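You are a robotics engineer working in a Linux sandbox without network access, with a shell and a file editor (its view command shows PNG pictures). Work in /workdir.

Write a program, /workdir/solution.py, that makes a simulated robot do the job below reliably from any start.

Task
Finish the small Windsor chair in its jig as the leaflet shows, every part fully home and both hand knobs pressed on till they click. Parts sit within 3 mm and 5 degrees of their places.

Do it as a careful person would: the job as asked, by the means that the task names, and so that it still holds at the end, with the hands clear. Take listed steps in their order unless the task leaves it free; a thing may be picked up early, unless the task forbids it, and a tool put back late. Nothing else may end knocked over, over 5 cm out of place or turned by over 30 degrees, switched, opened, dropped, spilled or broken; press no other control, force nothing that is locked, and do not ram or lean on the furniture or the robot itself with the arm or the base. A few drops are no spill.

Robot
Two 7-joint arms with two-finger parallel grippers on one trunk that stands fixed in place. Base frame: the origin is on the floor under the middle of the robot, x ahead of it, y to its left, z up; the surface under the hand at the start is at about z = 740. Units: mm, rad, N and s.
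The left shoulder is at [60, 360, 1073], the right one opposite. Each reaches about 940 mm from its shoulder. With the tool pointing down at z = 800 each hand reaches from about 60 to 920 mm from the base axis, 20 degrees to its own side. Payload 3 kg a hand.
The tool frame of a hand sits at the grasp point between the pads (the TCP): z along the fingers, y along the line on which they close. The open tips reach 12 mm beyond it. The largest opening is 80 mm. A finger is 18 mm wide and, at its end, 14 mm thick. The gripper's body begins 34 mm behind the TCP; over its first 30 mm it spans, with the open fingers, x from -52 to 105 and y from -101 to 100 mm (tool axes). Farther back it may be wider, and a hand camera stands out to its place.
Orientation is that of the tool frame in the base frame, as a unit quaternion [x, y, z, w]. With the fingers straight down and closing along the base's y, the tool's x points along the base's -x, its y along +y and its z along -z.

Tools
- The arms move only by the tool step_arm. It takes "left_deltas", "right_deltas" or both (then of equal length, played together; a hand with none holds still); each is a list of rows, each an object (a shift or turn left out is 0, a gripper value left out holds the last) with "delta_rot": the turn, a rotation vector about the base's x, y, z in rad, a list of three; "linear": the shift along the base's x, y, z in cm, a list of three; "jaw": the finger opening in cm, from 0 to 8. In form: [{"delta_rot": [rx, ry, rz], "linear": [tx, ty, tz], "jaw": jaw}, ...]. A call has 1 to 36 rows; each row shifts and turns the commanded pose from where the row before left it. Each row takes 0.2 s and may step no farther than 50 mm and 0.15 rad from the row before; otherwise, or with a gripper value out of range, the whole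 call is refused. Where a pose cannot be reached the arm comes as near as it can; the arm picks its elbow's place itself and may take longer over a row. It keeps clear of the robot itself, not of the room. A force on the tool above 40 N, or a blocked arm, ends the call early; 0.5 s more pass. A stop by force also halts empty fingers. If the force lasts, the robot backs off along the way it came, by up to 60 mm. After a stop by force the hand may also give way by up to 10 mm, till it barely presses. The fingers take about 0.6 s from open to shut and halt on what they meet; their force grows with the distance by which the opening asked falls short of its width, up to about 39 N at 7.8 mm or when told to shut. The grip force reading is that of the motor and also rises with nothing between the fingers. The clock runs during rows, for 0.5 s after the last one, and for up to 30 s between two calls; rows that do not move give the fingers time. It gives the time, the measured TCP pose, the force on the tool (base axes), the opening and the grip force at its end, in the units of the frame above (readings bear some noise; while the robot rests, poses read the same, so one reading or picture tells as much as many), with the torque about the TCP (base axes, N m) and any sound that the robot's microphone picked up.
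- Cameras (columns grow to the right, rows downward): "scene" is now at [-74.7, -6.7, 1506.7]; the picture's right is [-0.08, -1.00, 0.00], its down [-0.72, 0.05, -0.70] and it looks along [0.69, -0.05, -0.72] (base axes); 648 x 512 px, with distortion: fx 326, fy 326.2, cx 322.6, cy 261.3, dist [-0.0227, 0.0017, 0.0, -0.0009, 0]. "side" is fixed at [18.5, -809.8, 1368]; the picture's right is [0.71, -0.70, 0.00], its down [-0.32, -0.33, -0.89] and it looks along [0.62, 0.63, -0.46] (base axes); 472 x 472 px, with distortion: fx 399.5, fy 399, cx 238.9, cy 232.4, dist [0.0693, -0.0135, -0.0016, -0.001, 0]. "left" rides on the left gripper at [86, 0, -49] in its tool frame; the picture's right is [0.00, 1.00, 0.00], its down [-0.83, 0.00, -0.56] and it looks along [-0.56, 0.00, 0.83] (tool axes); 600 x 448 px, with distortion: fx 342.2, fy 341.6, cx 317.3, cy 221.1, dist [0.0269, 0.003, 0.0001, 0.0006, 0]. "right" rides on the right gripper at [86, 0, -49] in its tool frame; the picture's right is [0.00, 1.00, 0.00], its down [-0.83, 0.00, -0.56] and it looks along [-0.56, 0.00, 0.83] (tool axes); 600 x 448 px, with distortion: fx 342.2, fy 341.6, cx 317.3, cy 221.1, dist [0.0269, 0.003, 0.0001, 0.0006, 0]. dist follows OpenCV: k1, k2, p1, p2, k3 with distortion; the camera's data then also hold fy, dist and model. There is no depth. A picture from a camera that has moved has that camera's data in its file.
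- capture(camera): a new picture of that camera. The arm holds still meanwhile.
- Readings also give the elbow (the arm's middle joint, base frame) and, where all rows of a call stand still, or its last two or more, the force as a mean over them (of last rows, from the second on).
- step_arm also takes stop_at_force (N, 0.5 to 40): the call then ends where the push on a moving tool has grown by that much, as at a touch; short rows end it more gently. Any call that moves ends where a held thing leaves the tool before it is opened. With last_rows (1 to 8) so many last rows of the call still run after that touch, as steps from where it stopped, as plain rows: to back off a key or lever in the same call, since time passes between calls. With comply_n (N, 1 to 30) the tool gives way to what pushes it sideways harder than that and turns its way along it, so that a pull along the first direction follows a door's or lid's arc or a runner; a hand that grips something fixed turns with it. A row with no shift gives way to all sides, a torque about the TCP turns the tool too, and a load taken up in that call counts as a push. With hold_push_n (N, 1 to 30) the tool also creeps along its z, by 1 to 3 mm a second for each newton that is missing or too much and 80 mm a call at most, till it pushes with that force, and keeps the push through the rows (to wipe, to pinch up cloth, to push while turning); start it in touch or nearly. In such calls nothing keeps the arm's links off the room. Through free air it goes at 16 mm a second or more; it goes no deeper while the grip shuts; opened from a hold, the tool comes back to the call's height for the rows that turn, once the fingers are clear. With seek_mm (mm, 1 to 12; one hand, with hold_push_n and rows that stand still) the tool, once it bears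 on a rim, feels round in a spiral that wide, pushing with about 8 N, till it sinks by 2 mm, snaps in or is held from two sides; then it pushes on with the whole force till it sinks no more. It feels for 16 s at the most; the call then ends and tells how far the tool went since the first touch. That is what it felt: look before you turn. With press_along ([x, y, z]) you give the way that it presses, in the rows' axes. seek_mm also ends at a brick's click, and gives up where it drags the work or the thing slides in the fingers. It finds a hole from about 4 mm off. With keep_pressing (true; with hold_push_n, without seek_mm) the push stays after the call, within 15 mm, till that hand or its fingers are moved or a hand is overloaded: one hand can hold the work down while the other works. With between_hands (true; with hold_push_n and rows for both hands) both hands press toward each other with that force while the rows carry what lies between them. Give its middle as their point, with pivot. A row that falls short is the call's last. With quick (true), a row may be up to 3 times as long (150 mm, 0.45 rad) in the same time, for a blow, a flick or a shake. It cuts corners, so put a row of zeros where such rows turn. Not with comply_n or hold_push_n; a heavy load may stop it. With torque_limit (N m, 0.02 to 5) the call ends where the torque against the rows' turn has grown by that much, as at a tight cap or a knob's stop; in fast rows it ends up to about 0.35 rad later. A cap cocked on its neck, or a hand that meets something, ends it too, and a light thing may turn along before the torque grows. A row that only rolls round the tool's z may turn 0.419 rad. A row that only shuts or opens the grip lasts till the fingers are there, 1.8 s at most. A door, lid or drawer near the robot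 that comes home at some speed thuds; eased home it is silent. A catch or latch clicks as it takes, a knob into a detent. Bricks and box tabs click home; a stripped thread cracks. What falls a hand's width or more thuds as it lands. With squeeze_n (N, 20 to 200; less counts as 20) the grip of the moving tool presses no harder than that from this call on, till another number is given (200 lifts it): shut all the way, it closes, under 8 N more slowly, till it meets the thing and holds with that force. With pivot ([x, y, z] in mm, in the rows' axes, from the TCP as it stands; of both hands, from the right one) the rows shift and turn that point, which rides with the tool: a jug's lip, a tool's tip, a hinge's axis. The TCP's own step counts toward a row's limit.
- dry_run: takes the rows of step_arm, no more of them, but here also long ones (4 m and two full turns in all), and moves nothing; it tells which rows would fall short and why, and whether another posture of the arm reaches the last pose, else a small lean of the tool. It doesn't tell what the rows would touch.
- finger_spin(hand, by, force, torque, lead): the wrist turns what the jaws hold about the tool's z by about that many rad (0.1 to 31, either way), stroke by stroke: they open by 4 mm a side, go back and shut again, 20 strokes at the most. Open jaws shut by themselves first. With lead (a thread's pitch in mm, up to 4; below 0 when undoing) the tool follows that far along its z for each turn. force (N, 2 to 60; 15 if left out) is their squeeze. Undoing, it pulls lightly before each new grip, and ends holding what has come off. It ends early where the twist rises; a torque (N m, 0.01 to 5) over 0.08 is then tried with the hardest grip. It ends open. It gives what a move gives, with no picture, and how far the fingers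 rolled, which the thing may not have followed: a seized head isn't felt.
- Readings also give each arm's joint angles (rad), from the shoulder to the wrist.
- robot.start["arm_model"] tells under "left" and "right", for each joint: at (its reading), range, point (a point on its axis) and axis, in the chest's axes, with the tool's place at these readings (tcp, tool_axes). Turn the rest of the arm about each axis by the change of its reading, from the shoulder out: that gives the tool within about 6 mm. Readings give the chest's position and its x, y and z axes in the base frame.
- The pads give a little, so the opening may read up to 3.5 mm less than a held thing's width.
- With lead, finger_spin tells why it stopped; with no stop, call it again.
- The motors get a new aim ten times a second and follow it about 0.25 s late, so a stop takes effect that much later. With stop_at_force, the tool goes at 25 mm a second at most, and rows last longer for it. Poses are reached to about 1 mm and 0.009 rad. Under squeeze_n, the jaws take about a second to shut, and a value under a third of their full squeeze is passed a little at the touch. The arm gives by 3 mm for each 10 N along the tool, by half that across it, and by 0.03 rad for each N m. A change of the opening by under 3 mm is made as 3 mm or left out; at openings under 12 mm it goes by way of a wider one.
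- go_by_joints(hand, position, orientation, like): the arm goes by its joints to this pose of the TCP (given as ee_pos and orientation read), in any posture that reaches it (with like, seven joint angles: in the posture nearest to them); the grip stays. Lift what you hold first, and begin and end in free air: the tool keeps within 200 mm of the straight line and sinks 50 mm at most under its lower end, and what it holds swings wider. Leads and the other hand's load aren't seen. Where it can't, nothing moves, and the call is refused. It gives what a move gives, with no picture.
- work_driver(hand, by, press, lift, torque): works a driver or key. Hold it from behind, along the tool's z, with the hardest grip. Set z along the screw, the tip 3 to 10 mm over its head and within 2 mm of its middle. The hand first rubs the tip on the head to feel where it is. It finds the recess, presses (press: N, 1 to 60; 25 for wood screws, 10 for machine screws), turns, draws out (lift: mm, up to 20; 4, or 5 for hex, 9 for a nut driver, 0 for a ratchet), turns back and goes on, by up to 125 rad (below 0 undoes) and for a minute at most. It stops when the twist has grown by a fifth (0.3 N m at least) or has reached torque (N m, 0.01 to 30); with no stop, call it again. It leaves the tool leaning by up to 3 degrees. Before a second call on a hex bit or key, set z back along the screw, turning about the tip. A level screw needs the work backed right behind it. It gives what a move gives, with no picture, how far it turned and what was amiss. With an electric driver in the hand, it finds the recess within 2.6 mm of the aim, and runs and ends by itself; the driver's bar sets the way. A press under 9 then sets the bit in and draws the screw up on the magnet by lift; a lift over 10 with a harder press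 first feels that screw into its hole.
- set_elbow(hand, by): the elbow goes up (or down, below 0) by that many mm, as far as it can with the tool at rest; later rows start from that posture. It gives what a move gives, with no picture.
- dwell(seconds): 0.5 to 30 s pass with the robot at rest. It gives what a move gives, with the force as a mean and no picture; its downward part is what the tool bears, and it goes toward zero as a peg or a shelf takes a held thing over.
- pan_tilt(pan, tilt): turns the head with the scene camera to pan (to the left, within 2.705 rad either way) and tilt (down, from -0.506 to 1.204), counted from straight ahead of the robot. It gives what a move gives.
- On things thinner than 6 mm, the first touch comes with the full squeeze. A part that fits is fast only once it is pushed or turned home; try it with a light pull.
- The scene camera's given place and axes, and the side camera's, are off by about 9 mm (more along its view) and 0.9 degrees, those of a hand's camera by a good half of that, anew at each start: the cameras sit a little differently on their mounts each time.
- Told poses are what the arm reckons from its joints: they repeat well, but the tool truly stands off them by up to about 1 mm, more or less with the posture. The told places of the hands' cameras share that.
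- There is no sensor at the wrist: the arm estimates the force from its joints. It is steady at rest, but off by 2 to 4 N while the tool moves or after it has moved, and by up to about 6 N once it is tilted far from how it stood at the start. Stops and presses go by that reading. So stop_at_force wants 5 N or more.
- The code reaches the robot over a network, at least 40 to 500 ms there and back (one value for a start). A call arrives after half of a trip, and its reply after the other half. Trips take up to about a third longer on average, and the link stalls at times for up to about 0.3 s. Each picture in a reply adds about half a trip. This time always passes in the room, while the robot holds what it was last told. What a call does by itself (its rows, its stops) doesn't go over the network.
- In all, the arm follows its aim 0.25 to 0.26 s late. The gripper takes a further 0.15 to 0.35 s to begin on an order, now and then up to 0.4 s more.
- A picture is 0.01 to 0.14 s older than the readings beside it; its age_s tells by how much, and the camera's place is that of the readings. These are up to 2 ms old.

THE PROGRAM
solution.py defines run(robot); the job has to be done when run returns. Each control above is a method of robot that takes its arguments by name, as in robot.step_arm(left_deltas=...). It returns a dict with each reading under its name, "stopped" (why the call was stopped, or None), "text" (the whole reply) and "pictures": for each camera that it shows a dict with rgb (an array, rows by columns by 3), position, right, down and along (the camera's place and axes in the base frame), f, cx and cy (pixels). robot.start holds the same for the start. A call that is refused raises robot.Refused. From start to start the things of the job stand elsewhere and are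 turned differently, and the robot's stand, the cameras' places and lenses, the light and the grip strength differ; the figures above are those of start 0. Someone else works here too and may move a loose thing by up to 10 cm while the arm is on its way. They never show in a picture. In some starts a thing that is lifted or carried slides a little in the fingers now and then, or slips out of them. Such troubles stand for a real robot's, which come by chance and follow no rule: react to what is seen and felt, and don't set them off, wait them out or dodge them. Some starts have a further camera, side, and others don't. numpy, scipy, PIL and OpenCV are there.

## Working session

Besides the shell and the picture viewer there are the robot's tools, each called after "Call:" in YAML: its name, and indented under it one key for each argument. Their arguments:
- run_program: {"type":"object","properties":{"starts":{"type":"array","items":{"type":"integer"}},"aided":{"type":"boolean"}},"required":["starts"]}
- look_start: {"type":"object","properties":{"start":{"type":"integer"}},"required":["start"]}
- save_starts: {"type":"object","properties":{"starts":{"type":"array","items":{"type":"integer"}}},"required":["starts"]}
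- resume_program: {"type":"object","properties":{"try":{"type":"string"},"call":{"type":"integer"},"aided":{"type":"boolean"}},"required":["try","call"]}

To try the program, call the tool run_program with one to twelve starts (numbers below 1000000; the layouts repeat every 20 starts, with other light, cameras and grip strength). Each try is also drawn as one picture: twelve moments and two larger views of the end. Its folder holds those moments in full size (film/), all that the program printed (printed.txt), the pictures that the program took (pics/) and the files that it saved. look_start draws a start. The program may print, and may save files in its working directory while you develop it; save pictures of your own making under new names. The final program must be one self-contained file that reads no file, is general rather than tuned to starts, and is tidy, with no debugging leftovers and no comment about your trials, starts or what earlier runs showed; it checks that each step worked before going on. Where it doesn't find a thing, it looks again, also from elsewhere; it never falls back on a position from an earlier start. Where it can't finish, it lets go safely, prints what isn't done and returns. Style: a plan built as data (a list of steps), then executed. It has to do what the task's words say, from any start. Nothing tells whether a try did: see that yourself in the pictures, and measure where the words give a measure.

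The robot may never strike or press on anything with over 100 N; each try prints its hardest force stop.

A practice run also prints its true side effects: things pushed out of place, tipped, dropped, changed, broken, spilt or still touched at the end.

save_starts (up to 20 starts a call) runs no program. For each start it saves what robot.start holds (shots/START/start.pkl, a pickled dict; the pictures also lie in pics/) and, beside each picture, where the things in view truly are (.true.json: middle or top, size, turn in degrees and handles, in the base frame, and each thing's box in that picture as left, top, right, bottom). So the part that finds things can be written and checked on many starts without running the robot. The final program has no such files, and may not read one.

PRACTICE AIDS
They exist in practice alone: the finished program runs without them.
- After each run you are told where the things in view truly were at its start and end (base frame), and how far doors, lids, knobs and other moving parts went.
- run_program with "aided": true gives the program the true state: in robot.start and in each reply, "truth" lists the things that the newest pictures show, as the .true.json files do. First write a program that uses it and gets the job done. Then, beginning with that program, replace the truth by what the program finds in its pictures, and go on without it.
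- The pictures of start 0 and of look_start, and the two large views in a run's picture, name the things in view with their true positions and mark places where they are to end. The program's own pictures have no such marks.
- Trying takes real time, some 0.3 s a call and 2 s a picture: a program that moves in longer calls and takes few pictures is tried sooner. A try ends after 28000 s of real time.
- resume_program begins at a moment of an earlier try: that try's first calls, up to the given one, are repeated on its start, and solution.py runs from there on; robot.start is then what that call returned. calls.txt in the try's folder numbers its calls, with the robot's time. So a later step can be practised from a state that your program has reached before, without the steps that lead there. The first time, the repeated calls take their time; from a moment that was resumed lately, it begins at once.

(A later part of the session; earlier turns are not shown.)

```bash
cd /workdir && cat src/f_plan.py
```

```text
# ---------------------------------------------------------------- planning

ROOMY = 25.0
AWKWARD = 5.0


@dataclass(eq=False)
class Thing:
    """Something on the bench. Parts have a kind, and a holder and a slot in it while they belong in the rack or the block."""
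    shape: Shape
    pose: Pose
    kind: Kind = None
    holder: object = None
    slot: Pose = None
    home: bool = False
    measured: bool = False
    lost: bool = False
    fallen: bool = False
    upturned: bool = False

    @property
    def points(self):
        return self.pose(self.shape.points)


@dataclass
class Grasp:
    """How a hand takes a thing and sets it in: the thing's pose at both ends, as turned for this hold."""
    hand: Hand
    thing: Thing
    hold: Hold
    start: Pose
    goal: Pose
    final: bool


def ranked(options, extra):
    """Yields (cost, item) pairs from the best on, with extra(item) added to each cost; infinite ones are left out."""
    heap = [(cost, k, False, item) for k, (cost, item) in enumerate(options) if cost < np.inf]
    heapq.heapify(heap)
    while heap:
        cost, k, complete, item = heapq.heappop(heap)
        if complete:
            yield cost, item
        elif (cost := cost + extra(item)) < np.inf:
            heapq.heappush(heap, (cost, k, True, item))


def cheapest(options, extra):
    return next(ranked(options, extra), (np.inf, None))


def effort(hand, poses):
    strain = max(hand.strain(pose) for pose in poses)
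    return 3 * strain ** 2 + 8 * max(map(hand.failures_near, poses)) if strain < 1 else np.inf


def crowding(gap):
    return (max(0, 20 - gap) / 8) ** 2 if gap > 5 else np.inf


class Room:
    """The space round a hand, given by points on all that it must keep clear of."""

    def __init__(self, hand, things):
        self.hand = hand
        self.points = np.concatenate([pose(shape.points) for shape, pose in things])
        self.tree = cKDTree(self.points)

    def gap(self, pose, opening):
        """How far the hand and forearm stay from everything; the fingers need less room, and next to none below."""
        boxes = hand_boxes(opening)
        middles, halves = boxes.mean(2), np.diff(boxes)[..., 0] / 2
        middles[:4] += 4 * pose.R[2]
        lowest = pose(middles)[:, 2] - halves @ np.abs(pose.R[2])
        q = pose.local(self.points[self.points[:, 2] > lowest.min() - 2 * ROOMY]).astype(np.float32)
        q = q[(np.abs(q - (28, 0, -140)) < (81 + ROOMY, 104 + ROOMY, 155 + ROOMY)).all(1)]
        outside = np.maximum(np.abs(q[:, None] - middles) - halves, 0)
        gaps = np.minimum(np.sqrt((outside ** 2).sum(2).min(0, initial=1e4)), lowest - BENCH + 3)
        arm = self.tree.query(self.hand.posture_at(pose).centres, distance_upper_bound=130)[0] - FOREARM_BALLS[:, 2]
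        return min(2.5 * gaps[:4].min(), gaps[4:].min(), arm.min() - 10)

    def loaded_gap(self, pose, opening):
        gap, load = self.gap(pose, opening), self.hand.load
        if load:
            points = (pose * load.pose)(load.thing.shape.points[::3])
            gap = min(gap, self.tree.query(points, distance_upper_bound=2 * ROOMY)[0].min(), points[:, 2].min() - BENCH)
        return gap

    def blocked(self, eye, targets):
        """The share of the lines of sight that pass close by something."""
        lines = [target + unit(eye - target) * np.arange(25, np.linalg.norm(eye - target), 5)[:, None] for target in targets]
        return np.mean([self.tree.query(line, distance_upper_bound=9)[0].min() < 9 for line in lines])

    def route(self, goal, opening):
        """A short way to the goal that keeps its distance: up, across (perhaps round the front) and down."""
        hand, here = self.hand, self.hand.pose
        ends = [(end.p, 0.8 * self.loaded_gap(end, opening) - 1) for end in (here, goal)]
        strain = max(1.0, hand.strain(here) + 0.1)

        def fault(way):
            worst = 0
            for pose in hand.through(way, 20)[1:]:
                wanted = min([ROOMY] + [gap + 0.25 * np.linalg.norm((pose.p - end)[:2]) for end, gap in ends])
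                gap = self.loaded_gap(pose, opening)
                if gap < min(0.5 * wanted, wanted - 4):
                    return np.inf
                worst = max(worst, 150 * (wanted - gap), 2000 * (hand.strain(pose) - strain))
            return worst

        options = []
        for height in np.arange(min(here.p[2], goal.p[2]), 430, 30):
            first, last = (end.shifted(max(0, height - end.p[2]) * Z) for end in (here, goal))
            across = hand.between(first, last)
            for detour in (0 * X, -80 * X, 80 * hand.sign * Y - 80 * X, 160 * hand.sign * Y - 80 * X):
                way = [first, across[(len(across) - 1) // 2].shifted(detour), last, goal]
                options.append((np.linalg.norm(np.diff([here.p] + [w.p for w in way], axis=0), axis=1).sum(), way))
        return next((way for _, way in islice(ranked(options, fault), 5) if hand.reaches(*way)), None)

    def vantage(self, targets, azimuth, elevation, distance, aside, sight):
        """A pose from which the hand sees the targets past all that is in sight, as near to the wish as can be."""
        targets = np.reshape(targets, (-1, 3))
        options = [((a / 35) ** 2 + ((e - elevation) / 15) ** 2 + 6 * (d - 1), (azimuth + a, e, d * distance))
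                   for a in range(-170, 180, 10) for e in elevation + np.arange(-50, 51, 10) if 12 < e < 92
                   for d in (1, 1.15, 1.3, 1.6, 2)]

        def trouble(option):
            pose = aimed(targets.mean(0), *option, aside)
            cost = effort(self.hand, [pose])
            if cost == np.inf or self.gap(pose, 80) < ROOMY:
                return np.inf
            return cost + 5 * sight.blocked(pose(CAMERA.p), targets)

        option = cheapest(options, trouble)[1]
        if option is None:
            raise Blocked(f"the {self.hand.side} hand finds no place to look from")
        return aimed(targets.mean(0), *option, aside)


def rise(kind, pose, hold):
    """How far a hand must go up from its hold till the fingers are well over the part."""
    return max(80 if hold.slanted else 40, pose(kind.shape.points)[:, 2].max() - (pose * hold.tool).p[2] + 35)


def best_spin(room, kind, pose, hold, stroke, span):
    """The cost and the pose of a part, turned so that the hand has most room to come down on it with this hold."""
    hand, heights = room.hand, np.arange(0, stroke + rise(kind, pose, hold) + 1, 20)

    def crowded(spun):
        worst, tool, up = 0, spun * hold.tool, hold.way_up(spun)
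        for height in heights:
            if worst < np.inf:
                worst = max(worst, crowding(room.gap(tool.shifted(height * up), span + 12)))
        return worst

    options = []
    for spun in (pose * level(0, 0, 0, spin) for spin in kind.spins):
        tool = spun * hold.tool
        if abs(tool.R[2, 1]) < 0.15 and tool.R[2, 2] < -0.4:
            twist = wrap(hand.azimuth(tool) - bearing(tool.p - hand.shoulder))
            options.append((effort(hand, [tool, tool.shifted(heights[-1] * Z)]) + (twist / 120) ** 2, spun))
    return cheapest(options, crowded)


class Planner:
    """Chooses among hands, parts and holds; rooms holds a room for each (hand, part) that may be used."""

    def __init__(self, rooms):
        self.rooms, self.known = rooms, {}

    def placing(self, hand, thing, hold, pose, stroke=0):
        if (hand, hold, pose, stroke) not in self.known:
            self.known[hand, hold, pose, stroke] = best_spin(self.rooms[hand, thing], thing.kind, pose, replace(hold, slanted=False), stroke, hold.width)
        return self.known[hand, hold, pose, stroke]

    def taking(self, hand, thing, hold, pose):
        if (hand, hold, pose) not in self.known:
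            room = self.rooms[hand, thing]
            cost, start = best_spin(room, thing.kind, hold.squared(pose), hold, 0, hold.span)
            if start and hold.skew:
                swept = [hold.squared(pose, share)(thing.shape.points) for share in (0.5, 0.75, 1)]
                lifted = [swept[-1] + height * hold.way_up(start) for height in range(30, 200, 15)]
                rubs, snags = ((room.tree.query(points, distance_upper_bound=5)[0] < 4).mean() for points in (swept, lifted))
                cost, start = (np.inf, None) if snags > 0.002 else (cost + min(6, 100 * rubs), start)
            self.known[hand, hold, pose] = cost, start
        return self.known[hand, hold, pose]

    def move(self, goal, final, start=None):
        """The cost and the best grasp for taking a part to the goal, from where it is or from start."""
        grasps = {}

        def both_ends(option):
            hand, thing, hold = option
            if final and self.placing(hand, thing, hold, goal, thing.kind.stroke)[1] is None:
                return np.inf
            taking, taken = self.taking(hand, thing, hold, start or thing.pose)
            if taken is None:
                return np.inf
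            placing, placed = self.placing(hand, thing, hold, goal, thing.kind.stroke * final)
            grasps[option] = Grasp(hand, thing, hold, taken, placed, final)
            return placing + taking

        options = [(hold.cost * (1 if final else 0.5) + np.linalg.norm(thing.pose.p - goal.p) / 1000
                    + 0.5 * (hand.sign * thing.pose.p[1] < 0), (hand, thing, hold)) for hand, thing in self.rooms
                   for hold in thing.kind.holds + (thing.kind.rescues if thing.pose.lies and not final else [])]
        cost, option = cheapest(options, both_ends)
        return cost, grasps.get(option)

    def relay(self, spots, home):
        """The cost and the best grasp for moving a part to a spot from where it is then taken home, or else toward one."""
        def onward(spot):
            return self.move(home, True, spot)[0]

        def best(ahead):
            ways = ((max(AWKWARD, cost + ahead(spot) + there), grasp) for cost, spot in spots if ahead(spot) < np.inf
                    for there, grasp in [self.move(spot, False)] if grasp)
            return min(islice(ways, 30), key=lambda way: way[0], default=None)

        handy = any(onward(spot) < np.inf for _, spot in spots)
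        return handy and (best(onward) or best(lambda spot: 4 * AWKWARD)) or (np.inf, None)
```

```bash
cd /workdir && cat src/g_shop.py
```

```text
# ---------------------------------------------------------------- the workshop

BENCH_HEIGHT = 740.0
BENCH_AREA, WORK_AREA = (-320, 300, -640, 480), (-320, 260, -480, 480)
# The heights on which a fallen part may rest: the bench, the jig's foot, the block, the rack, the seat.
FLOORS = (BENCH, BENCH + 9, BENCH + 17, BENCH + 22, 0)
ALL_ROUND, HALF_ROUND, OTHER_HALF = range(0, 360, 3), range(-90, 90, 3), range(90, 270, 3)
PROPPED = (30, 30, 8, 0.08, 0.08, 0.3)

# Views as (azimuth from the shoulder's bearing, elevation, distance, aside), mirrored for the right hand.
SEAT_VIEWS = [(40, 56, 230, 0), (40, 56, 260, 100), (40, 56, 260, -100), (60, 45, 220, 0), (10, 30, 230, 0),
              (10, 85, 210, 0), (-30, 70, 200, 0), (-40, 35, 230, 0), (-85, 55, 220, 0)]
# Views as (x, y, azimuth, elevation, distance), likewise; each further list is for what the one before didn't show.
BENCH_VIEWS = [[(-110, 60, -20, 75, 400), (40, 260, 0, 75, 460), (0, 260, -70, 65, 440), (-60, 400, 0, 75, 440)],
               [(120, 120, -80, 70, 420), (-150, 250, 20, 80, 380), (-60, 100, -40, 45, 480), (100, 380, -20, 60, 440)]]


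def round_about(point, reach):
    return point[0] - reach, point[0] + reach, point[1] - reach, point[1] + reach


def settled(kind, pose):
    """The poses in which a part that seems to be here could rest squarely on the nearest floor."""
    ahead = bearing(pose.R[:, 2]) if pose.lies else pose.yaw
    rests = [rest for rest in kind.rests if rest.lies == pose.lies or kind is KNOB]
    for flat in (level(0, 0, 0, ahead + yaw) * rest for rest in rests
                 for yaw in (range(0, 360, 45 if kind is KNOB else 180) if rest.lies else [0])):
        x, y, z = pose(kind.shape.centre) - flat(kind.shape.centre)
        yield flat.shifted((x, y, min(FLOORS, key=lambda floor: abs(floor - z))))


def closest_fit(thing, views):
    """A part's pose, how well it shows and in which guise; it is taken to rest squarely unless it clearly leans."""
    guesses = [(0, thing.pose, PROPPED)] * (thing.kind is RAIL or thing.fallen or thing.holder is not None)
    if thing.kind is not RAIL:
        guesses += [(0.1, pose, FLAT) for pose in (settled(thing.kind, thing.pose) if thing.fallen else [thing.pose])]
    found = [(share + bonus, pose, share, shape) for (bonus, guess, freedom), reach, shape
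             in product(guesses, (5, 11), thing.kind.guises if thing.fallen else [thing.shape])
             for pose, share in [fit(shape, guess, views, freedom, reach)]]
    if thing.fallen: note("  fits", [(round(f[0], 2), round(f[1].p[2], 1), round(f[1].lean)) for f in found[::2]])  #D
    return max(found, key=lambda f: f[0])[1:]


def holes_show(crest, views):
    """Whether the crest rail lies with its holes up."""
    spots = crest(BOW_CENTRE + BOW_RADIUS * heading(np.arange(-40.0, 41, 10)) + 30 * Z)
    light = np.mean([view.sample(view.rgb, view.project(spots)[None])[0].sum(1) for view in views], 0)
    note("holes", light[::2] / np.median(light[1::2]))  #D
    return np.median(light[::2]) < 0.85 * np.median(light[1::2])


class Workshop:
    """Both hands and all that is known of the bench."""

    def __init__(self, robot):
        self.robot = robot
        readings = dict(robot.start)
        self.hands = [Hand(robot, side, readings) for side in ("left", "right")]
        self.things = [Thing(SEAT, Pose()), Thing(JIG, Pose())]
        self.top = self.worker = None
        self.earlier = []

    def other(self, hand):
        return self.hands[hand is self.hands[0]]

    def loose(self, kind):
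        return [thing for thing in self.things if thing.kind is kind and not thing.home]

    def standing(self, *without):
        held = [hand.load.thing for hand in self.hands if hand.load]
        return [(t.shape, t.pose) for t in self.things if not (t.lost or t in without or t in held)]

    def room(self, hand, also=()):
        return Room(hand, self.standing() + self.other(hand).bulk + list(also))

    # ------------------------------------------------------------ getting about

    def clear_route(self, hand, goal, opening):
        """A way to the goal that keeps off the other arm even at its ends, if there is one."""
        way, arm = self.room(hand).route(goal, opening), Room(hand, self.other(hand).bulk)
        least = min(8, arm.gap(hand.pose, opening) - 2)
        return way if way and all(arm.gap(pose, opening) > least for pose in hand.through(way, 20)) else None

    def find_way(self, hand, goal, opening, parking=()):
        """A clear way to the goal; while there is none, the given hands are sent to rest one after the other."""
        way = self.clear_route(hand, goal, opening)
        for parked in parking:
            if way is None:
                self.park(parked, insist=False)
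                way = self.clear_route(hand, goal, opening)
        return way

    def travel(self, hand, goal, jaw=None, insist=True):
        """Takes a hand to the goal on a clear way; if it insists, room is made for that."""
        if hand.winding > (1.8 if hand.load else 1.3):
            self.park(hand)
        way = self.find_way(hand, goal, max(hand.opening, jaw or 0), [self.other(hand), hand] * insist)
        try:
            if way is None:
                raise Blocked(f"there is no clear way for the {hand.side} hand")
            hand.follow(way, jaw)
        except (Blocked, Bumped) as e:  #R         except (Blocked, Bumped):
            note("  barred", hand.side, e, goal.p)  #D
            hand.failures.append(goal)
            raise

    def park(self, hand, insist=True):
        """Takes a hand to its place of rest; if it insists, the other one goes first where it is in the way."""
        goal = hand.base * hand.rest
        if not hand.pose.near(goal, 10):
            if way := self.find_way(hand, goal, hand.opening, [self.other(hand)] * insist):
                with suppress(Blocked):
                    hand.follow(way)
            else:
                note("  no way to park", hand.side)  #D
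                hand.climb(goal.p[2])
        if hand.winding > 0.6 or not hand.pose.near(goal, 10):
            hand.unwind()

    def make_way(self, hand):
        """Sends the other hand aside if it was the one at work till now."""
        if self.worker is self.other(hand):
            self.park(self.worker)
        self.worker = hand

    def visit(self, hand, wish, sight, also=(), insist=True):
        """Takes a hand to a vantage, or to the next best if it can't get there."""
        for tries_left in range(4, -1, -1):
            pose = self.room(hand, also).vantage(*wish, sight)
            try:
                return hand.pose.near(pose, 5) or self.travel(hand, pose, 80, insist)
            except Blocked:
                if not tries_left:
                    raise

    def look(self, hand):
        """A picture from where the hand is, without what the other hand hides."""
        other = self.other(hand)
        return keep(hand.look().behind([(other.shape, other.pose)], 4), hand)  #R         return hand.look().behind([(other.shape, other.pose)], 4)

    def look_at(self, hand, targets, azimuth, elevation, distance, aside=0.0, without=()):
        sight = Room(hand, [t for t in self.standing(*without) if t[0] is not UNEXPLORED] + [(DISCS, Pose(BENCH * Z))])
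        self.visit(hand, (targets, azimuth, elevation, distance, aside), sight)
        return self.look(hand)

    def look_round(self, hand, wishes):
        views = [self.look_at(hand, (x, y * hand.sign, BENCH), azimuth * hand.sign, *rest, without=self.things)
                 for x, y, azimuth, *rest in wishes]
        self.park(hand)
        return views

    def bare(self, views, *without, ahead=0.0):
        """The views without what the known things hide, but for the given ones."""
        return [view.behind([t for t in self.standing(*without) if t[0] is not UNEXPLORED], ahead=ahead) for view in views]

    # ------------------------------------------------------------ finding things

    def find_seat(self):
        """Places the seat roughly from the head's camera, then finely from each hand's."""
        for hand in self.hands:
            hand.go(hand.rest)
        height = BENCH_HEIGHT - BENCH
        for pan in (None, 0.0, 0.35, -0.35):
            if pan is not None:
                self.hands[0].call("pan_tilt", pan=pan, tilt=0.75)
            view = View(self.hands[0].call("capture", camera="scene")["pictures"]["scene"])
            score, seat = search(SEAT.stencil(2, height) + DISCS.stencil(2, height), [view],
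                                 (300, 850, -400, 400), range(-30, 31, 3))[0]
            note("seat", score, ps(seat))  #D
            if score > 0.45:
                break
        else:
            raise Trouble("the seat isn't to be seen")
        for hand in self.hands:
            hand.base = seat.shifted(height * Z).inverse()
        self.things.append(Thing(UNEXPLORED, Pose()))

    def calibrate(self, hand):
        ahead = bearing(-hand.shoulder)
        views = [self.look_at(hand, (0, 0, 0), ahead + azimuth * hand.sign, *rest) for azimuth, *rest in SEAT_VIEWS]
        hand.mount, hand.base = calibrate(views)
        plain_wood = np.array(list(product((-20, 0, 20, 60), (-20, 0, 20), [0])))
        hand.seat_hues = np.median(np.concatenate([view.colours(plain_wood) for view in views]), 0)
        note("calibrated", ps(hand.base.inverse()), hand.mount.to(Pose()))  #D

    def seek(self, shape, views, stencil, yaws, rest=Pose(BENCH * Z), freedom=FLAT, area=BENCH_AREA):
        """Places where a shape may lie, as (how well it matches, pose), the likeliest first."""
        found = []
        for score, guess in search(stencil, views, area, yaws, count=5):
            pose, share = fit(shape, guess * rest, views, freedom)
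            found.append((0.5 * (share + score), pose))
        found.sort(key=lambda f: -f[0])
        note("seek", [(round(s, 2), np.round(p.p).astype(int).tolist(), round(p.yaw)) for s, p in found[:3]])  #D
        return found

    def seek_part(self, kind, views, area=BENCH_AREA):
        """Places where a part may stand upright on the bench."""
        height, freedom = (BENCH + 8, PROPPED) if kind is RAIL else (BENCH, FLAT)
        return self.seek(kind.shape, views, kind.shape.stencil(3, height), [0] if kind is KNOB else ALL_ROUND,
                         Pose(height * Z), freedom, area)

    def credence(self, kind, pose, views):
        """How far to believe a match: the place must be in sight, have the part's colour and not have matched before."""
        shown, shown_before = (max((view.shows(pose(kind.shape.points) + 3 * Z).mean() for view in some), default=0)
                               for some in (views, self.earlier))
        before = shown_before * support(kind.shape, pose, self.earlier) * likeness(kind, pose, self.earlier)
        return min(1, 0.3 + shown) * min(1, 0.2 + likeness(kind, pose, views)) * min(1, 1.2 - before)

    def seek_fallen(self, kind, views, area):
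        """Places where a fallen part may have come to rest, as (how well it matches, pose), the likeliest first."""
        area, found = np.clip(area, np.repeat(WORK_AREA[::2], 2), np.repeat(WORK_AREA[1::2], 2)), []
        props = cKDTree(np.concatenate([pose(shape.points) for shape, pose in self.standing()]))
        for floor, shape, rest in product(FLOORS, kind.guises, kind.rests):
            for yaws in (HALF_ROUND, OTHER_HALF) if rest.lies or kind.spins is not ROUND else ([0],):
                for score, place in search(shape.rest_stencil(rest, floor), views, area, yaws, count=4, earlier=self.earlier):
                    guess = place * rest.shifted(floor * Z)
                    if floor < BENCH + 12 or props.query(guess(shape.points[::3]))[0].min() < 12:
                        pose, share = fit(shape, guess, views, FLAT if floor == BENCH else PROPPED)
                        if share > 0.35 and pose(shape.points)[:, 2].min() > BENCH - 3:
                            found.append(((0.35 * score + 0.65 * share) * self.credence(kind, pose, views), pose))
        return sorted(found, key=lambda f: -f[0])

    def seek_holder(self, shape, contents, views):
        """The likeliest place of a rack or block, judged by how well its parts show there too."""
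        def filled(pose):
            return np.mean([fit(kind.shape, pose * slot, views, FLAT, 3)[1] for kind, slot in contents[::2]])

        places = [(match, pose * level(0, 0, 0, spin)) for (match, pose), spin
                  in product(self.seek(shape, views, shape.stencil(2, BENCH), HALF_ROUND)[:3], (0, 180))]
        return max(((0.4 * match + 0.6 * filled(pose), pose) for match, pose in places), key=lambda f: f[0])

    def take_stock(self, views):
        """Notes the large things that the views show, each hiding its place from the next."""
        for kind in (RAIL, CREST):
            match, pose = self.seek_part(kind, self.bare(views, ahead=30))[0]
            note(kind.name, match)  #D
            if match < 0.6:
                raise Trouble(f"the {kind.name} isn't to be seen")
            self.things.append(Thing(kind.shape, pose, kind))
        for shape, contents in ((BLOCK, IN_BLOCK), (RACK, IN_RACK)):
            match, pose = self.seek_holder(shape, contents, self.bare(views, ahead=30))
            note(contents[0][0].name, match, ps(pose))  #D
            if match < 0.45:
                raise Trouble(f"the {contents[0][0].name}s aren't to be seen")
            holder = Thing(shape, pose)
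            self.things += [holder] + [Thing(kind.shape, pose * slot, kind, holder, slot) for kind, slot in contents]
        foot = [(np.array([[0, 210, BENCH], [0, -210, BENCH]]), WHITE)]
        score, pose = search(foot, self.bare(views, ahead=30), (130, 400, -500, 400), range(-45, 46, 2))[0]
        note("leaflet", score, ps(pose))  #D
        if score > 0.6:
            self.things.append(Thing(LEAFLET, pose.shifted(BENCH * Z)))
        for shape, lowest, yaws in ((OTHER_KIT, 1, HALF_ROUND), (REST, 2, ALL_ROUND)):
            plinth = Shape(shape.solids[:lowest], WALNUT)
            match, pose = self.seek(plinth, self.bare(views, ahead=30), plinth.stencil(2, BENCH), yaws)[0]
            if match > 0.3:
                self.things.append(Thing(shape, pose))
        for match, pose in self.seek_part(KNOB, self.bare(views, ahead=30)):
            if match > 0.6 and all(np.linalg.norm(pose.p - knob.pose.p) > 15 for knob in self.loose(KNOB)):
                self.things.append(Thing(KNOB.shape, level(*pose.p), KNOB))
        if len(self.loose(KNOB)) < 2:
            raise Trouble("the hand knobs aren't both to be seen")
        self.top = Delaunay(np.concatenate([pose(shape.points)[::5, :2] for shape, pose in self.standing()]))

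    def survey(self):
        """Looks over the bench from both hands, and notes the parts and all else that stands there."""
        self.find_seat()
        known, views = self.things[:2], []
        for attempt, wishes in enumerate(BENCH_VIEWS):
            for hand in self.hands:
                if attempt == 0:
                    self.calibrate(hand)
                views += self.look_round(hand, wishes)
            self.things = list(known)
            try:
                self.take_stock(views)
                self.earlier = self.bare(views)
                return
            except Trouble as missing:
                self.things, trouble = known + [Thing(UNEXPLORED, Pose())], missing
        raise trouble

    def close_views(self, hand, things):
        """Pictures of things that stand together, from close by and from two sides."""
        points = np.concatenate([thing.points for thing in things])
        middle, size = (points.min(0) + points.max(0)) / 2, np.ptp(points, axis=0).max()
        ahead = bearing(middle - hand.shoulder)
        targets = middle + 0.3 * size * np.array([X, -X, Y, -Y])
        return [self.look_at(hand, targets, ahead + aside * hand.sign, elevation, 150 + 0.55 * size, without=things)
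                for aside, elevation in [(35, 55), (-35, 55)] + [(0, 85)] * things[0].fallen]

    def inspect(self, hand, things):
        """Measures things that stand together."""
        views = self.close_views(hand, things)
        for thing in things:
            clear = self.bare(views, thing)
            pose, share, shape = closest_fit(thing, clear)
            note("inspect", thing.kind.name, share, ps(pose), pose.p - thing.pose.p, [v.tag for v in views])  #D
            if share > 0.5:
                thing.pose = unrolled(pose) if pose.lies and thing.kind.spins is ROUND else pose
                thing.shape, thing.measured = shape, True
                thing.upturned = thing.kind is CREST and thing.fallen and holes_show(pose, clear)

    def nearest_hand(self, thing):
        """The hand on a thing's side, with the other one sent aside."""
        hand = self.worker = self.hands[int(thing.points[:, 1].mean() < 0)]
        self.park(self.other(hand))
        return hand

    def lookouts(self, thing):
        """Yields ever more views, with the area that they cover: first of a thing's last place, then of the whole bench."""
        hand, spot = self.nearest_hand(thing), np.r_[thing.points[:, :2].mean(0), BENCH]
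        views = [self.look_at(hand, spot, bearing(spot - hand.shoulder) + aside, elevation, 400)
                 for aside, elevation in [(35, 70), (-35, 70)] + [(0, 88)] * thing.fallen]
        yield views, round_about(spot if thing.kind.side else thing.pose.p, 180)
        for wishes in BENCH_VIEWS:
            self.park(self.worker)
            for hand in self.hands:
                views += self.look_round(hand, wishes)
            yield views, round_about(spot, 300)

    def find_holder(self, thing, views, _):
        holder, group = thing.holder, [t for t in self.things if t.holder is thing.holder]
        contents = [(t.kind, t.slot) for t in group]
        match, pose = self.seek_holder(holder.shape, contents, self.bare(views, holder, *group, ahead=30))
        if match > 0.45:
            holder.pose = pose
            for t in group:
                t.pose, t.measured = pose * t.slot, False
        return match > 0.45

    def find_moved(self, thing, views, area):
        match, thing.pose = self.seek_part(thing.kind, self.bare(views), area)[0]
        return match > 0.6

    def find_fallen(self, thing, views, area):
        """Goes to the likeliest places in turn, till the part shows there from close by; the wider the search, the less clearly."""
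        places = [(match - 0.12 * (self.top.find_simplex(middle[:2]) < 0), middle, pose)
                  for match, pose in self.seek_fallen(thing.kind, self.bare(views), area)
                  for middle in [pose(thing.shape.centre)]]
        note("TRUTH", truth(self.hands[0], thing.kind.name))  #D
        tried, best = [], (0, thing.pose)
        for match, middle, thing.pose in sorted(places, key=lambda f: -f[0]):
            if match < 0.4 or best[0] > 0.72 or len(tried) == 3 or any(np.linalg.norm(middle - other) < 40 for other in tried):
                continue
            tried.append(middle)
            note("FALLEN?", match, middle, ps(thing.pose), [v.tag for v in views])  #D
            close = self.bare(self.close_views(self.nearest_hand(thing), [thing]))
            found = self.seek_fallen(thing.kind, close, round_about(middle, 25 + 0.5 * np.ptp(thing.points, axis=0).max()))[:1]
            if found: note("FALLEN close", found[0][0], found[0][1](thing.shape.centre), ps(found[0][1]), [v.tag for v in close])  #D
            best = max([best] + found, key=lambda f: f[0])
        match, thing.pose = best
        return match > np.interp(len(views), (3, 19), (0.6, 0.48))

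    def find_in_slot(self, thing):
        """Looks whether a part that fell has dropped into a free slot of its holder; if not, it no longer has one."""
        holder, thing.holder = thing.holder, None
        taken = [t.slot for t in self.things if t.holder is holder]
        guesses = [replace(thing, pose=holder.pose * slot, holder=holder, slot=slot, fallen=False)
                   for _, slot in (IN_RACK if holder.shape is RACK else IN_BLOCK) if slot not in taken]
        views = self.bare(self.close_views(self.nearest_hand(holder), guesses))
        share, pose, slot = max(((share * self.credence(thing.kind, pose, views), pose, guess.slot) for guess in guesses
                                 for pose, share, _ in [closest_fit(guess, views)]), key=lambda f: f[0])
        note("in slot?", share, ps(pose), slot.p, [v.tag for v in views])  #D
        if share > 0.65:
            thing.pose, thing.holder, thing.slot, thing.fallen = pose, holder, slot, False
        return share > 0.65

    def refind(self, thing):
        """Finds a part that isn't where it was, or the holder in which it stands."""
        if not (thing.fallen and thing.holder and self.find_in_slot(thing)):
            find = self.find_holder if thing.holder else self.find_fallen if thing.fallen else self.find_moved
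            if not any(find(thing, *lookout) for lookout in self.lookouts(thing)):
                raise Hopeless(f"the {thing.kind.name} isn't to be seen anywhere")
        thing.lost = False

    def free_spots(self, thing, *shunned):
        """Poses in which a part may be laid on the bench, well away from the shunned things, as (cost, pose), the best first."""
        filled = self.standing(thing) + [(ball(70), Pose(t.points.mean(0))) for t in shunned]
        others = cKDTree(np.concatenate([pose(shape.points)[:, :2] for shape, pose in filled]))
        places = np.array(list(product(range(-260, 200, 25), range(-450, 451, 25))), float)
        spots = []
        for rest in (level(0, 0, BENCH, yaw) * rest for rest in thing.kind.rests if rest.lies or thing.kind.stands and rest.lean < 1
                     for yaw in (range(0, 360, 30) if rest.lies or thing.kind.spins is not ROUND else [0])):
            middle = rest(thing.shape.points)[:, :2].mean(0)
            outlines = places[:, None] + (rest(thing.shape.points[::17])[:, :2] - middle)
            gaps = others.query(outlines, distance_upper_bound=60)[0].min(1).clip(0, 60)
            costs = np.linalg.norm(places - thing.points[:, :2].mean(0), axis=1) / 400 + (60 - gaps) / 30
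            free = (gaps > 15) & (self.top.find_simplex(outlines) >= 0).all(1)
            spots += [(cost, rest.shifted(np.r_[place - middle, 0])) for cost, place in zip(costs[free], places[free])]
        return sorted(spots, key=lambda spot: spot[0])
```

```bash
cd /workdir && cat src/h_job.py
```

```text
# ---------------------------------------------------------------- the job

TRIES = 14
FIRMEST = 28
MEETING = (500, 0, 1200)
DOWN = {"press_along": [0, 0, -1]}
# How far a part may have slid down between the fingers, in ranges that are tried one by one.
SLIDES = [(0, -1, 1), range(2, 7), range(7, 12), range(12, 18), range(18, 26), range(-2, -8, -1)]
# By how many degrees it may have tipped between them; the more so if it was picked up where it fell.
TIPS, WIDE_TIPS = either_way(0.7, 1.5, 2.5, 4, 6, 8), either_way(*np.arange(1, 30, 1.25))


@dataclass
class Step:
    name: str
    kind: Kind
    home: Pose


def steps(kind, places, height):
    return [Step(kind.name + f" {k + 1} of {len(places)}" * (len(places) > 1), kind, Pose(place + height * Z))
            for k, place in enumerate(places)]


PLAN = (steps(WEDGE, LEG_ENDS, -12) + steps(LONG, LONG_HOLES, -18) + steps(SHORT, SHORT_HOLES, -18)
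        + steps(POST, POST_HOLES, -18) + steps(RAIL, [0 * Z], 56) + steps(KNOB, POST_HOLES, 68)
        + steps(CREST, [0 * Z], 145))


def in_fingers(kind, tool, expected, views, tips):
    """Where a held part is, given that it may have slid or tipped between the pads, and how well that shows."""
    frame = Pose(tool.p, about(Z, bearing(tool.R[:, 1]) - 90))
    inside = frame.inverse() * expected
    freedom = (2, 1.5, 1.5, 0.02, 0.02, 1e-5 if kind.spins is ROUND else 0.03)
    deepest = expected(kind.shape.points)[:, 2].max() - tool.p[2] + 12
    starts = [likeliest(kind.shape, [
        (0.002 * ahead ** 2 + min(0.07, 0.008 * abs(tip)), frame * Pose((ahead, 0, -drop), about(Y, tip)) * inside)
        for drop, ahead, tip in product(drops, either_way(1, 2, 3, 4), tips)], views) for drops in SLIDES if drops[0] < deepest]
    found = [fit(shape, start, views, freedom, reach, frame) for start in starts + [expected]
             for shape, reach in ((kind.shape.plain, 4), (kind.shape.plain, 8), (kind.shape, 8))]
    return max(found, key=lambda f: f[1] - min(0.05, 0.01 * abs(f[0].p[2] - expected.p[2])))


class Joiner(Workshop):
    """Takes the parts one by one and sets them in."""

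    backdrop = grasp = None

    # ------------------------------------------------------------ taking a part

    def planner(self, parts):
        return Planner({(hand, thing): Room(hand, self.standing(thing)) for hand in self.hands for thing in parts})

    def best_grasp(self, parts, home):
        """The best grasp on one of the parts: straight to the chair, or first to a handier spot on the bench."""
        planner, first = self.planner(parts), parts[0]
        cost, grasp = planner.move(first.pose, False) if first.upturned else planner.move(home, True)
        if cost > AWKWARD and not (first.holder or first.upturned):
            cost, grasp = min((cost, grasp), self.planner([first]).relay(self.free_spots(first), home), key=lambda f: f[0])
        if grasp: grasp.cost = cost  #D
        return grasp

    def in_the_way(self, thing):
        """The fewest loose parts that must be moved for a hand to get at this one."""
        others = [t for t in self.things if t.kind and not (t.home or t.lost or t is thing)]
        options = []
        for hand in self.hands:
            emptied = Planner({(hand, thing): Room(hand, self.standing(thing, *others))})
            alone = {t: Planner({(hand, thing): Room(hand, [(t.shape, t.pose)])}) for t in others}
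            for hold in thing.kind.rescues if thing.pose.lies else thing.kind.holds:
                if (cost := emptied.taking(hand, thing, hold, thing.pose)[0]) < np.inf:
                    parts = [t for t in others if alone[t].taking(hand, thing, hold, thing.pose)[0] == np.inf]
                    options += [(cost + hold.cost + 10 * len(parts), parts)] * bool(parts)
        return min(options, key=lambda option: option[0], default=(0, []))[1]

    def clearing(self, thing, depth=2):
        """A grasp that sets aside a part which is in the way of this one."""
        parts = self.in_the_way(thing) if depth else []
        note("in the way", [(t.kind.name, t.pose.p) for t in parts])  #D
        for part in parts:
            home = next(step.home for step in PLAN if step.kind is part.kind)
            if grasp := self.planner([part]).relay(self.free_spots(part, thing), home)[1]:
                grasp.cost = 0.0  #D
                return grasp
        return next(filter(None, (self.clearing(part, depth - 1) for part in parts)), None)

    def plan(self, step):
        """The grasp for a step. A fallen part comes first; if it can't go to this place, it waits for a later one."""
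        loose = self.loose(step.kind)
        for parts in [[thing] for thing in loose if thing.fallen] + [[thing for thing in loose if not thing.fallen]]:
            if parts and (grasp := self.best_grasp(parts, step.home)):
                return grasp
        for thing in loose:
            if grasp := self.clearing(thing):
                return grasp
        raise Hopeless(f"neither hand can take the {step.kind.name} to its place")

    def choose(self, step):
        """Picks the part and the grasp for a step, once that part has been seen from close by."""
        for thing in self.loose(step.kind):
            if thing.lost:
                self.refind(thing)
            if thing.fallen and not thing.measured:
                self.measure(self.nearest_hand(thing), thing)
        while True:
            grasp = self.plan(step)
            self.make_way(grasp.hand)
            if grasp.thing.measured:
                return grasp
            self.measure(grasp.hand, grasp.thing)

    def measure(self, hand, thing):
        self.inspect(hand, [t for t in self.things if t.holder is thing.holder] if thing.holder else [thing])
        if not thing.measured:
            raise Lost(thing)

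    def still_there(self, grasp):
        """Looks at the part under the fingers; gives how far it stands from where it was measured."""
        view, thing = self.look(grasp.hand), grasp.thing
        seen, share = fit(thing.shape, thing.pose, self.bare([view], thing), (3, 3, 1, 0.003, 0.003, 0.01), 8)
        point = thing.pose.local(grasp.start(grasp.hold.tool.p))
        off = seen(point) - thing.pose(point)
        note("before grip", share, off, view.tag)  #D
        return off if share > 0.45 and np.linalg.norm(np.cross(off, unit(seen(point) - view.pose.p))) < 4.5 else None

    def come_down(self, grasp, tool):
        """Brings the open fingers down round the part and shuts them; tells what went wrong, if anything."""
        hand, thing, hold = grasp.hand, grasp.thing, grasp.hold
        over = tool.p + (grasp.start(thing.shape.points)[:, 2].max() - tool.p[2] + 18) * hold.way_up(grasp.start)
        if hand.feel(over - hand.pose.p, 0):
            return "can't be got at"
        hand.settle(over, within=0.6)
        if hand.feel(tool.p - hand.pose.p, 60) and hand.pose.p[2] > tool.p[2] + 3:
            return "can't be got between the fingers"
        if not thing.holder and self.still_there(grasp) is None:
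            return MOVED
        hand.grip(0)
        st(hand, "gripped")  #D
        if not hold.fits(hand.opening):
            hand.grip(hold.span + 14)
            return "wasn't gripped"

    def take(self, grasp):
        hand, thing, hold = grasp.hand, grasp.thing, grasp.hold
        up, height = hold.way_up(grasp.start), rise(thing.kind, grasp.start, hold)
        above = (grasp.start * hold.tool).shifted(height * up)
        self.travel(hand, above, jaw=hold.span + 14)
        self.backdrop = self.look(self.other(hand)) if self.post_watcher(grasp) else None
        off = self.still_there(grasp)
        if off is None:
            raise Lost(thing)
        across = hand.pose.R[:, 1]
        grasp.start, thing.pose = (pose.shifted(across * (off @ across)) for pose in (grasp.start, thing.pose))
        tool = grasp.start * hold.tool
        self.clear_way(hand, tool)
        if mishap := self.come_down(grasp, tool):
            hand.shift((above.p[2] - hand.pose.p[2]) * up, 20)
            hand.failures += [tool] * (thing.fallen and mishap != MOVED)
            raise Lost(thing, mishap) if thing.holder or mishap == MOVED else Fallen(thing, mishap)
        pose = hand.pose.inverse() * grasp.start
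        hand.load = Load(thing, pose.shifted(-Y * pose(hold.tool.p)[1]), hand.opening)
        hand.clicked = False
        hand.shift((height if hold.slanted else 40) * up, 10)
        st(hand, "lifted")  #D

    def clear_way(self, hand, goal):
        """Makes sure that the arm can go straight to a goal close by."""
        if not hand.reaches(goal):
            self.park(self.other(hand), insist=False)
            if not hand.reaches(goal):
                hand.failures.append(goal)
                raise Blocked(f"the {hand.side} hand can't reach down there")

    # ------------------------------------------------------------ watching it

    def post_watcher(self, grasp):
        """Puts the other hand where it sees the part, over its place, from the side; tells whether it got there."""
        hand, watcher, kind = grasp.hand, self.other(grasp.hand), grasp.thing.kind
        hover = grasp.goal.shifted((kind.stroke + kind.hover) * Z)
        tool = grasp.goal * grasp.hold.tool
        working = [shape for pose in (tool.shifted(height * Z) for height in np.linspace(0, kind.stroke + 70, 3))
                   for shape in [(hand_shape(45), pose)] + hand.posture_at(pose).balls]
        points = hover(kind.shape.points)
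        targets = [points.mean(0) + share * np.ptp(points[:, 2]) * Z for share in (-0.45, -0.2, 0.1)]
        sight = Room(watcher, self.standing(grasp.thing) + [(hand_shape(round(grasp.hold.width)), hover * grasp.hold.tool)])
        facing = bearing(points.mean(0) - watcher.shoulder) - 45 * watcher.sign
        azimuth = min((hand.azimuth(tool) + aside for aside in (90, -90)), key=lambda a: abs(wrap(a - facing)))
        try:
            self.visit(watcher, (targets, azimuth, 22, 290, 0), sight, working, insist=False)
        except Blocked:
            return False
        return True

    def watcher_posted(self, hand):
        return self.backdrop and self.other(hand).pose.near(self.backdrop.hand, 1)

    def anchor(self, view, hidden_by):
        """Sets a view's camera right by the leg ends, where it shows them."""
        seat, share = fit(DISCS, Pose(), [view.behind(hidden_by, 4).behind([(t.shape, t.pose) for t in self.things if t.home])],
                          (1, 1, 0.01, 1e-5, 1e-5, 1e-5), 3, Pose(0 * Z, view.pose.R))
        note("  anchor", share, seat.p, view.tag)  #D
        if share > 0.6 and np.linalg.norm(seat.p) < 2.5:
            view.pose = seat.inverse() * view.pose

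    def watch(self, hand, thing):
        """Pictures of a thing on or over the chair from both hands, and of what has changed for the watching one."""
        views = [self.look(h) for h in (hand, self.other(hand))]
        for view in views:
            self.anchor(view, [(thing.shape, hand.pose * hand.load.pose if hand.load else thing.pose)])
        views = self.bare(views, thing)
        return views + [views[1].less(self.backdrop)] if self.watcher_posted(hand) else views

    def line_up(self, hand, hover):
        """Measures how the held part sits in the fingers and brings it exactly over its place."""
        thing = hand.load.thing
        for _ in range(4):
            views, expected = self.watch(hand, thing), hand.pose * hand.load.pose
            pose, share = in_fingers(thing.kind, hand.pose, expected, views, WIDE_TIPS if thing.fallen else TIPS)
            case("hand", thing, hand, expected, views, self.backdrop, pose)  #D
            note("in hand", share, ps(pose), "moved", expected.to(pose) * (1, 1, 1, 57, 57, 57), [round(support(thing.shape, pose, [v]), 2) for v in views])  #D
            if share < 0.45:
                raise Trouble(f"the {thing.kind.name} can't be made out in the fingers")
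            hand.load.pose = hand.pose.inverse() * pose
            if thing.kind.spins is ROUND:
                hover = Pose(hover.p, swing(pose.R[:, 2], Z) @ pose.R)
            off = pose.to(hover)
            if np.linalg.norm(off[3:]) > 0.008:
                hand.go(hover * hand.load.pose.inverse(), pace=15)
            hand.settle(hover.p, hand.load.pose.p)
            if np.linalg.norm(off[:2]) < 3 and abs(off[2]) < 5 and np.linalg.norm(off[3:]) < 0.04:
                return

    # ------------------------------------------------------------ setting it in

    def press_in(self, hand, goal, feel):
        """Lowers the held part into its place and pushes it home; tells whether it went in."""
        kind = hand.load.thing.kind

        def proud():
            return (hand.pose * hand.load.pose).p[2] - goal.p[2]

        def push(force, **options):
            rows = 6 if options else min(36, 6 + int(max(0, proud()) / 2.5))
            hand.play([{}] * rows, hold_push_n=force, **DOWN, **options)
            note("pushed", force, options, proud(), hand.force, hand.opening)  #D

        way = proud() + 2
        self.clear_way(hand, hand.pose.shifted(-way * Z))
        hand.shift(-way * Z, way / 25, stop_at_force=8)
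        note("lowered", proud(), hand.force)  #D
        if proud() > kind.entered:
            push(10)
        if proud() > kind.entered and feel:
            push(kind.push, seek_mm=4)
        if proud() > kind.entered and not hand.clicked:
            return False
        push(kind.push)
        if proud() > 2.5 and not hand.clicked:
            push(FIRMEST)
        return proud() > -4 or hand.clicked

    def let_go(self, grasp, pose, up=Z):
        hand, thing = grasp.hand, grasp.thing
        hand.load, thing.pose = None, pose
        hand.grip(grasp.hold.width + 9)
        hand.shift(rise(thing.kind, pose, grasp.hold) * up, 20)

    def put(self, grasp):
        hand, kind = grasp.hand, grasp.thing.kind
        hover = grasp.goal.shifted((kind.stroke + kind.hover) * Z)
        self.travel(hand, hover * hand.load.pose.inverse())
        for attempt, aside in enumerate([0] + either_way(1.2, 2.4)):
            if not self.watcher_posted(hand):
                self.post_watcher(grasp)
            self.line_up(hand, hover.shifted(aside * heading(hand.azimuth(hand.pose))))
            if self.press_in(hand, grasp.goal, attempt > 0 and kind in (LONG, SHORT, POST)):
                return
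            hand.shift((hover.p[2] - (hand.pose * hand.load.pose).p[2]) * Z, 10)
        raise Trouble(f"the {kind.name} won't go in")

    def press_with_tips(self, grasp):
        """Presses a knob down with the shut fingers."""
        hand = grasp.hand
        above, tip = hand.pose.p, np.array([9 * np.clip(-4 * hand.pose.R[2, 0], -1, 1), 0, 12])
        hand.grip(0)
        hand.settle(grasp.goal.p + 26 * Z, tip)
        hand.feel(-10 * Z)
        for force in (18, FIRMEST):
            if not hand.clicked:
                hand.play([{}] * 8, hold_push_n=force, **DOWN)
                note("poked", force, hand.pose(tip), hand.force)  #D
        hand.shift(above - hand.pose.p, 20)
        hand.grip(grasp.hold.width + 10)

    def press_in_grip(self, grasp, proud):
        """Grips a part that stands proud again and pushes it on."""
        hand = grasp.hand
        tool = (grasp.goal * grasp.hold.tool).shifted(proud * Z)
        hand.feel((tool.p[2] - hand.pose.p[2]) * Z, 60)
        hand.grip(0)
        hand.load = Load(grasp.thing, grasp.hold.tool.inverse(), hand.opening)
        hand.play([{}] * 24, hold_push_n=FIRMEST, **DOWN)
        self.let_go(grasp, grasp.goal)

    def see_home(self, grasp):
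        """Checks in pictures that the part is home, and that a knob has clicked; presses it on if not."""
        hand, thing, kind = grasp.hand, grasp.thing, grasp.thing.kind
        for _ in range(4):
            views = self.watch(hand, thing)
            guess = likeliest(kind.shape, [(0.02 * (h > 1), grasp.goal.shifted((x, y, h))) for h, x, y
                                           in product(range(kind.stroke), either_way(1), either_way(1))], views)
            pose, share = fit(kind.shape.plain, guess, views, (1.5, 1.5, 1.5, 0.01, 0.01, 0.01), 4)
            proud = pose.p[2] - grasp.goal.p[2]
            case("set", thing, hand, grasp.goal, views, self.backdrop, pose)  #D
            note("set", share, ps(pose), "off", pose.p - grasp.goal.p, [round(support(thing.shape, pose, [v]), 2) for v in views])  #D
            if share < 0.4:
                raise Fallen(thing, "isn't in its place")
            if hand.clicked if kind is KNOB else proud < 2:
                thing.home = True
                return
            if kind is KNOB:
                self.press_with_tips(grasp)
            else:
                self.press_in_grip(grasp, proud)
        raise Trouble(f"the {kind.name} won't go fully home")

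    def set_in(self, grasp):
        """Puts the held part in its place and sees it home; one that slips right over its place may be in it, too."""
        thing = grasp.thing
        try:
            self.put(grasp)
        except Fallen:
            if np.linalg.norm((thing.pose.p - grasp.goal.p)[:2]) > 6:
                raise
            note("dropped over its place")  #D
        thing.holder, thing.lost = None, False
        self.let_go(grasp, grasp.goal)
        self.see_home(grasp)

    # ------------------------------------------------------------ setting it aside

    def ease_level(self, hand, level_tool, lever):
        """Lays a rail flat that has swung down in the fingers, pivoting it on its low end."""
        sag = min(1, (hand.pose.p[2] - level_tool.p[2]) / np.linalg.norm(lever))
        way = lever * (1 - np.sqrt(1 - sag ** 2))
        note("ease", sag, lever, way)  #D
        hand.shift(15 * Z)
        hand.shift(way, 20)
        hand.feel(-20 * Z)
        for step in (-way / 36, 0 * way):
            hand.play([hand.row(np.r_[step, 0, 0, 0])] * 36, hold_push_n=8, **DOWN)
            st(hand, "eased")  #D

    def put_down(self, grasp, goal):
        """Sets the held part down by touch, on the bench or in its holder."""
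        hand, thing = grasp.hand, grasp.thing
        tool, ahead = goal * hand.load.pose.inverse(), heading(hand.azimuth(goal * grasp.hold.tool))
        lever = ahead * max((goal(thing.shape.points) - tool.p) @ ahead, key=abs) * (thing.kind in (RAIL, CREST))
        up = grasp.hold.way_up(goal) if goal is grasp.start else Z
        height = rise(thing.kind, goal, grasp.hold) + np.linalg.norm(lever)
        self.travel(hand, tool.shifted(height * up))
        hand.settle(tool.p + height * up)
        hand.feel(-(height + 2) * up)
        short = hand.pose.p[2] - tool.p[2]
        note("put down", short, hand.force)  #D
        if goal.lean > 45:
            thing.holder, thing.fallen = None, True
        if thing.holder and short > 6:
            hand.play([{}] * 6, hold_push_n=8, seek_mm=4, **DOWN)
        elif lever.any() and short > 12:
            self.ease_level(hand, tool, lever)
            thing.lost = thing.fallen = True
        self.let_go(grasp, goal, up)
        thing.measured = False

    def pass_over(self, grasp):
        """Passes an upturned part to the other hand, which thus has it the right way up; gives that hand's grasp."""
        giver, taker, thing = grasp.hand, self.other(grasp.hand), grasp.thing
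        self.travel(giver, giver.base * Pose(MEETING, hand_axes(-90 * giver.sign, 85)))
        pose = giver.pose * giver.load.pose * Pose(30 * Z, about(X, 180))
        planner, spots = self.planner([thing]), self.free_spots(thing)[:150]
        options = [(cost + hold.cost + effort(taker, [tool]) + 6 * max(0, tool.R[2, 2]) + 3 * tool.R[2, 0], (hold, spot))
                   for hold in thing.kind.holds for tool in [pose * hold.tool] for cost, spot in spots
                   if np.linalg.norm(tool.p - giver.pose.p) > 33]
        option = cheapest(options, lambda option: planner.placing(taker, thing, *option)[0])[1]
        if option is None:
            raise Blocked(f"the {taker.side} hand can't take the {thing.kind.name} over")
        hold, spot = option
        tool = pose * hold.tool
        note("pass", hold.tool.p, tool.p, tool.R, ps(spot))  #D
        self.travel(taker, tool * Pose(-60 * Z), jaw=hold.width + 20, insist=False)
        taker.feel(tool.p - taker.pose.p, 60)
        taker.grip(0)
        st(taker, "taken over")  #D
        if not hold.fits(taker.opening):
            taker.release(hold.width + 20)
            raise Trouble(f"the {taker.side} hand didn't get hold of the {thing.kind.name}")
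        taker.load, thing.upturned = Load(thing, taker.pose.inverse() * pose, taker.opening), False
        self.grasp = Grasp(taker, thing, hold, spot, spot, False)
        giver.release(hold.width + 20)
        self.make_way(taker)
        return self.grasp

    # ------------------------------------------------------------ the steps

    def attempt(self, step):
        """Brings a part home, or at least to where it is better taken; tells whether it is home."""
        grasp = self.grasp = self.choose(step)
        tool = grasp.hold.tool  #D
        note("==", step.name, grasp.hand.side, "cost", grasp.cost, "tilt", round(angle_between(tool.R[:, 2], -Z)), tool.p, "az",  #D
             round(grasp.hand.azimuth(grasp.start * tool)), round(grasp.hand.azimuth(grasp.goal * tool)), "" if grasp.final else "RELAY " + ps(grasp.goal))  #D
        self.take(grasp)
        if grasp.final:
            self.set_in(grasp)
        else:
            if grasp.thing.upturned:
                grasp = self.pass_over(grasp)
            self.put_down(grasp, grasp.goal)
        return grasp.final

    def put_back(self):
        """Returns what a hand still holds to where it came from."""
        if self.grasp and self.grasp.hand.load:
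            self.put_down(self.grasp, self.grasp.start)

    def do(self, step):
        """Carries out one step, beginning it anew when something goes wrong."""
        for hand in self.hands:
            hand.failures.clear()
        for _ in range(TRIES):
            try:
                self.put_back()
                if self.attempt(step):
                    return
            except Trouble as trouble:
                print(f"{step.name}: {trouble}")
                note("RETRY", step.name, trouble)  #D
                save_state(self, "retry")  #D
        raise Hopeless(f"{step.name} failed {TRIES} times")

    def let_down(self):
        """Lowers what is still held till it rests on something, and lets go."""
        for hand in self.hands:
            if hand.load:
                hand.feel((BENCH - hand.pose.p[2]) * Z, np.inf)
                hand.release(hand.load.width + 14)

    def withdraw(self):
        """Puts down what is still held and takes both hands clear."""
        parking = [partial(self.park, hand) for hand in sorted(self.hands, key=lambda hand: hand is not self.worker)]
        for action in [self.put_back, self.let_down] + parking:
            try:
                action()
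            except Trouble as trouble:
                print(f"While withdrawing: {trouble}")
```

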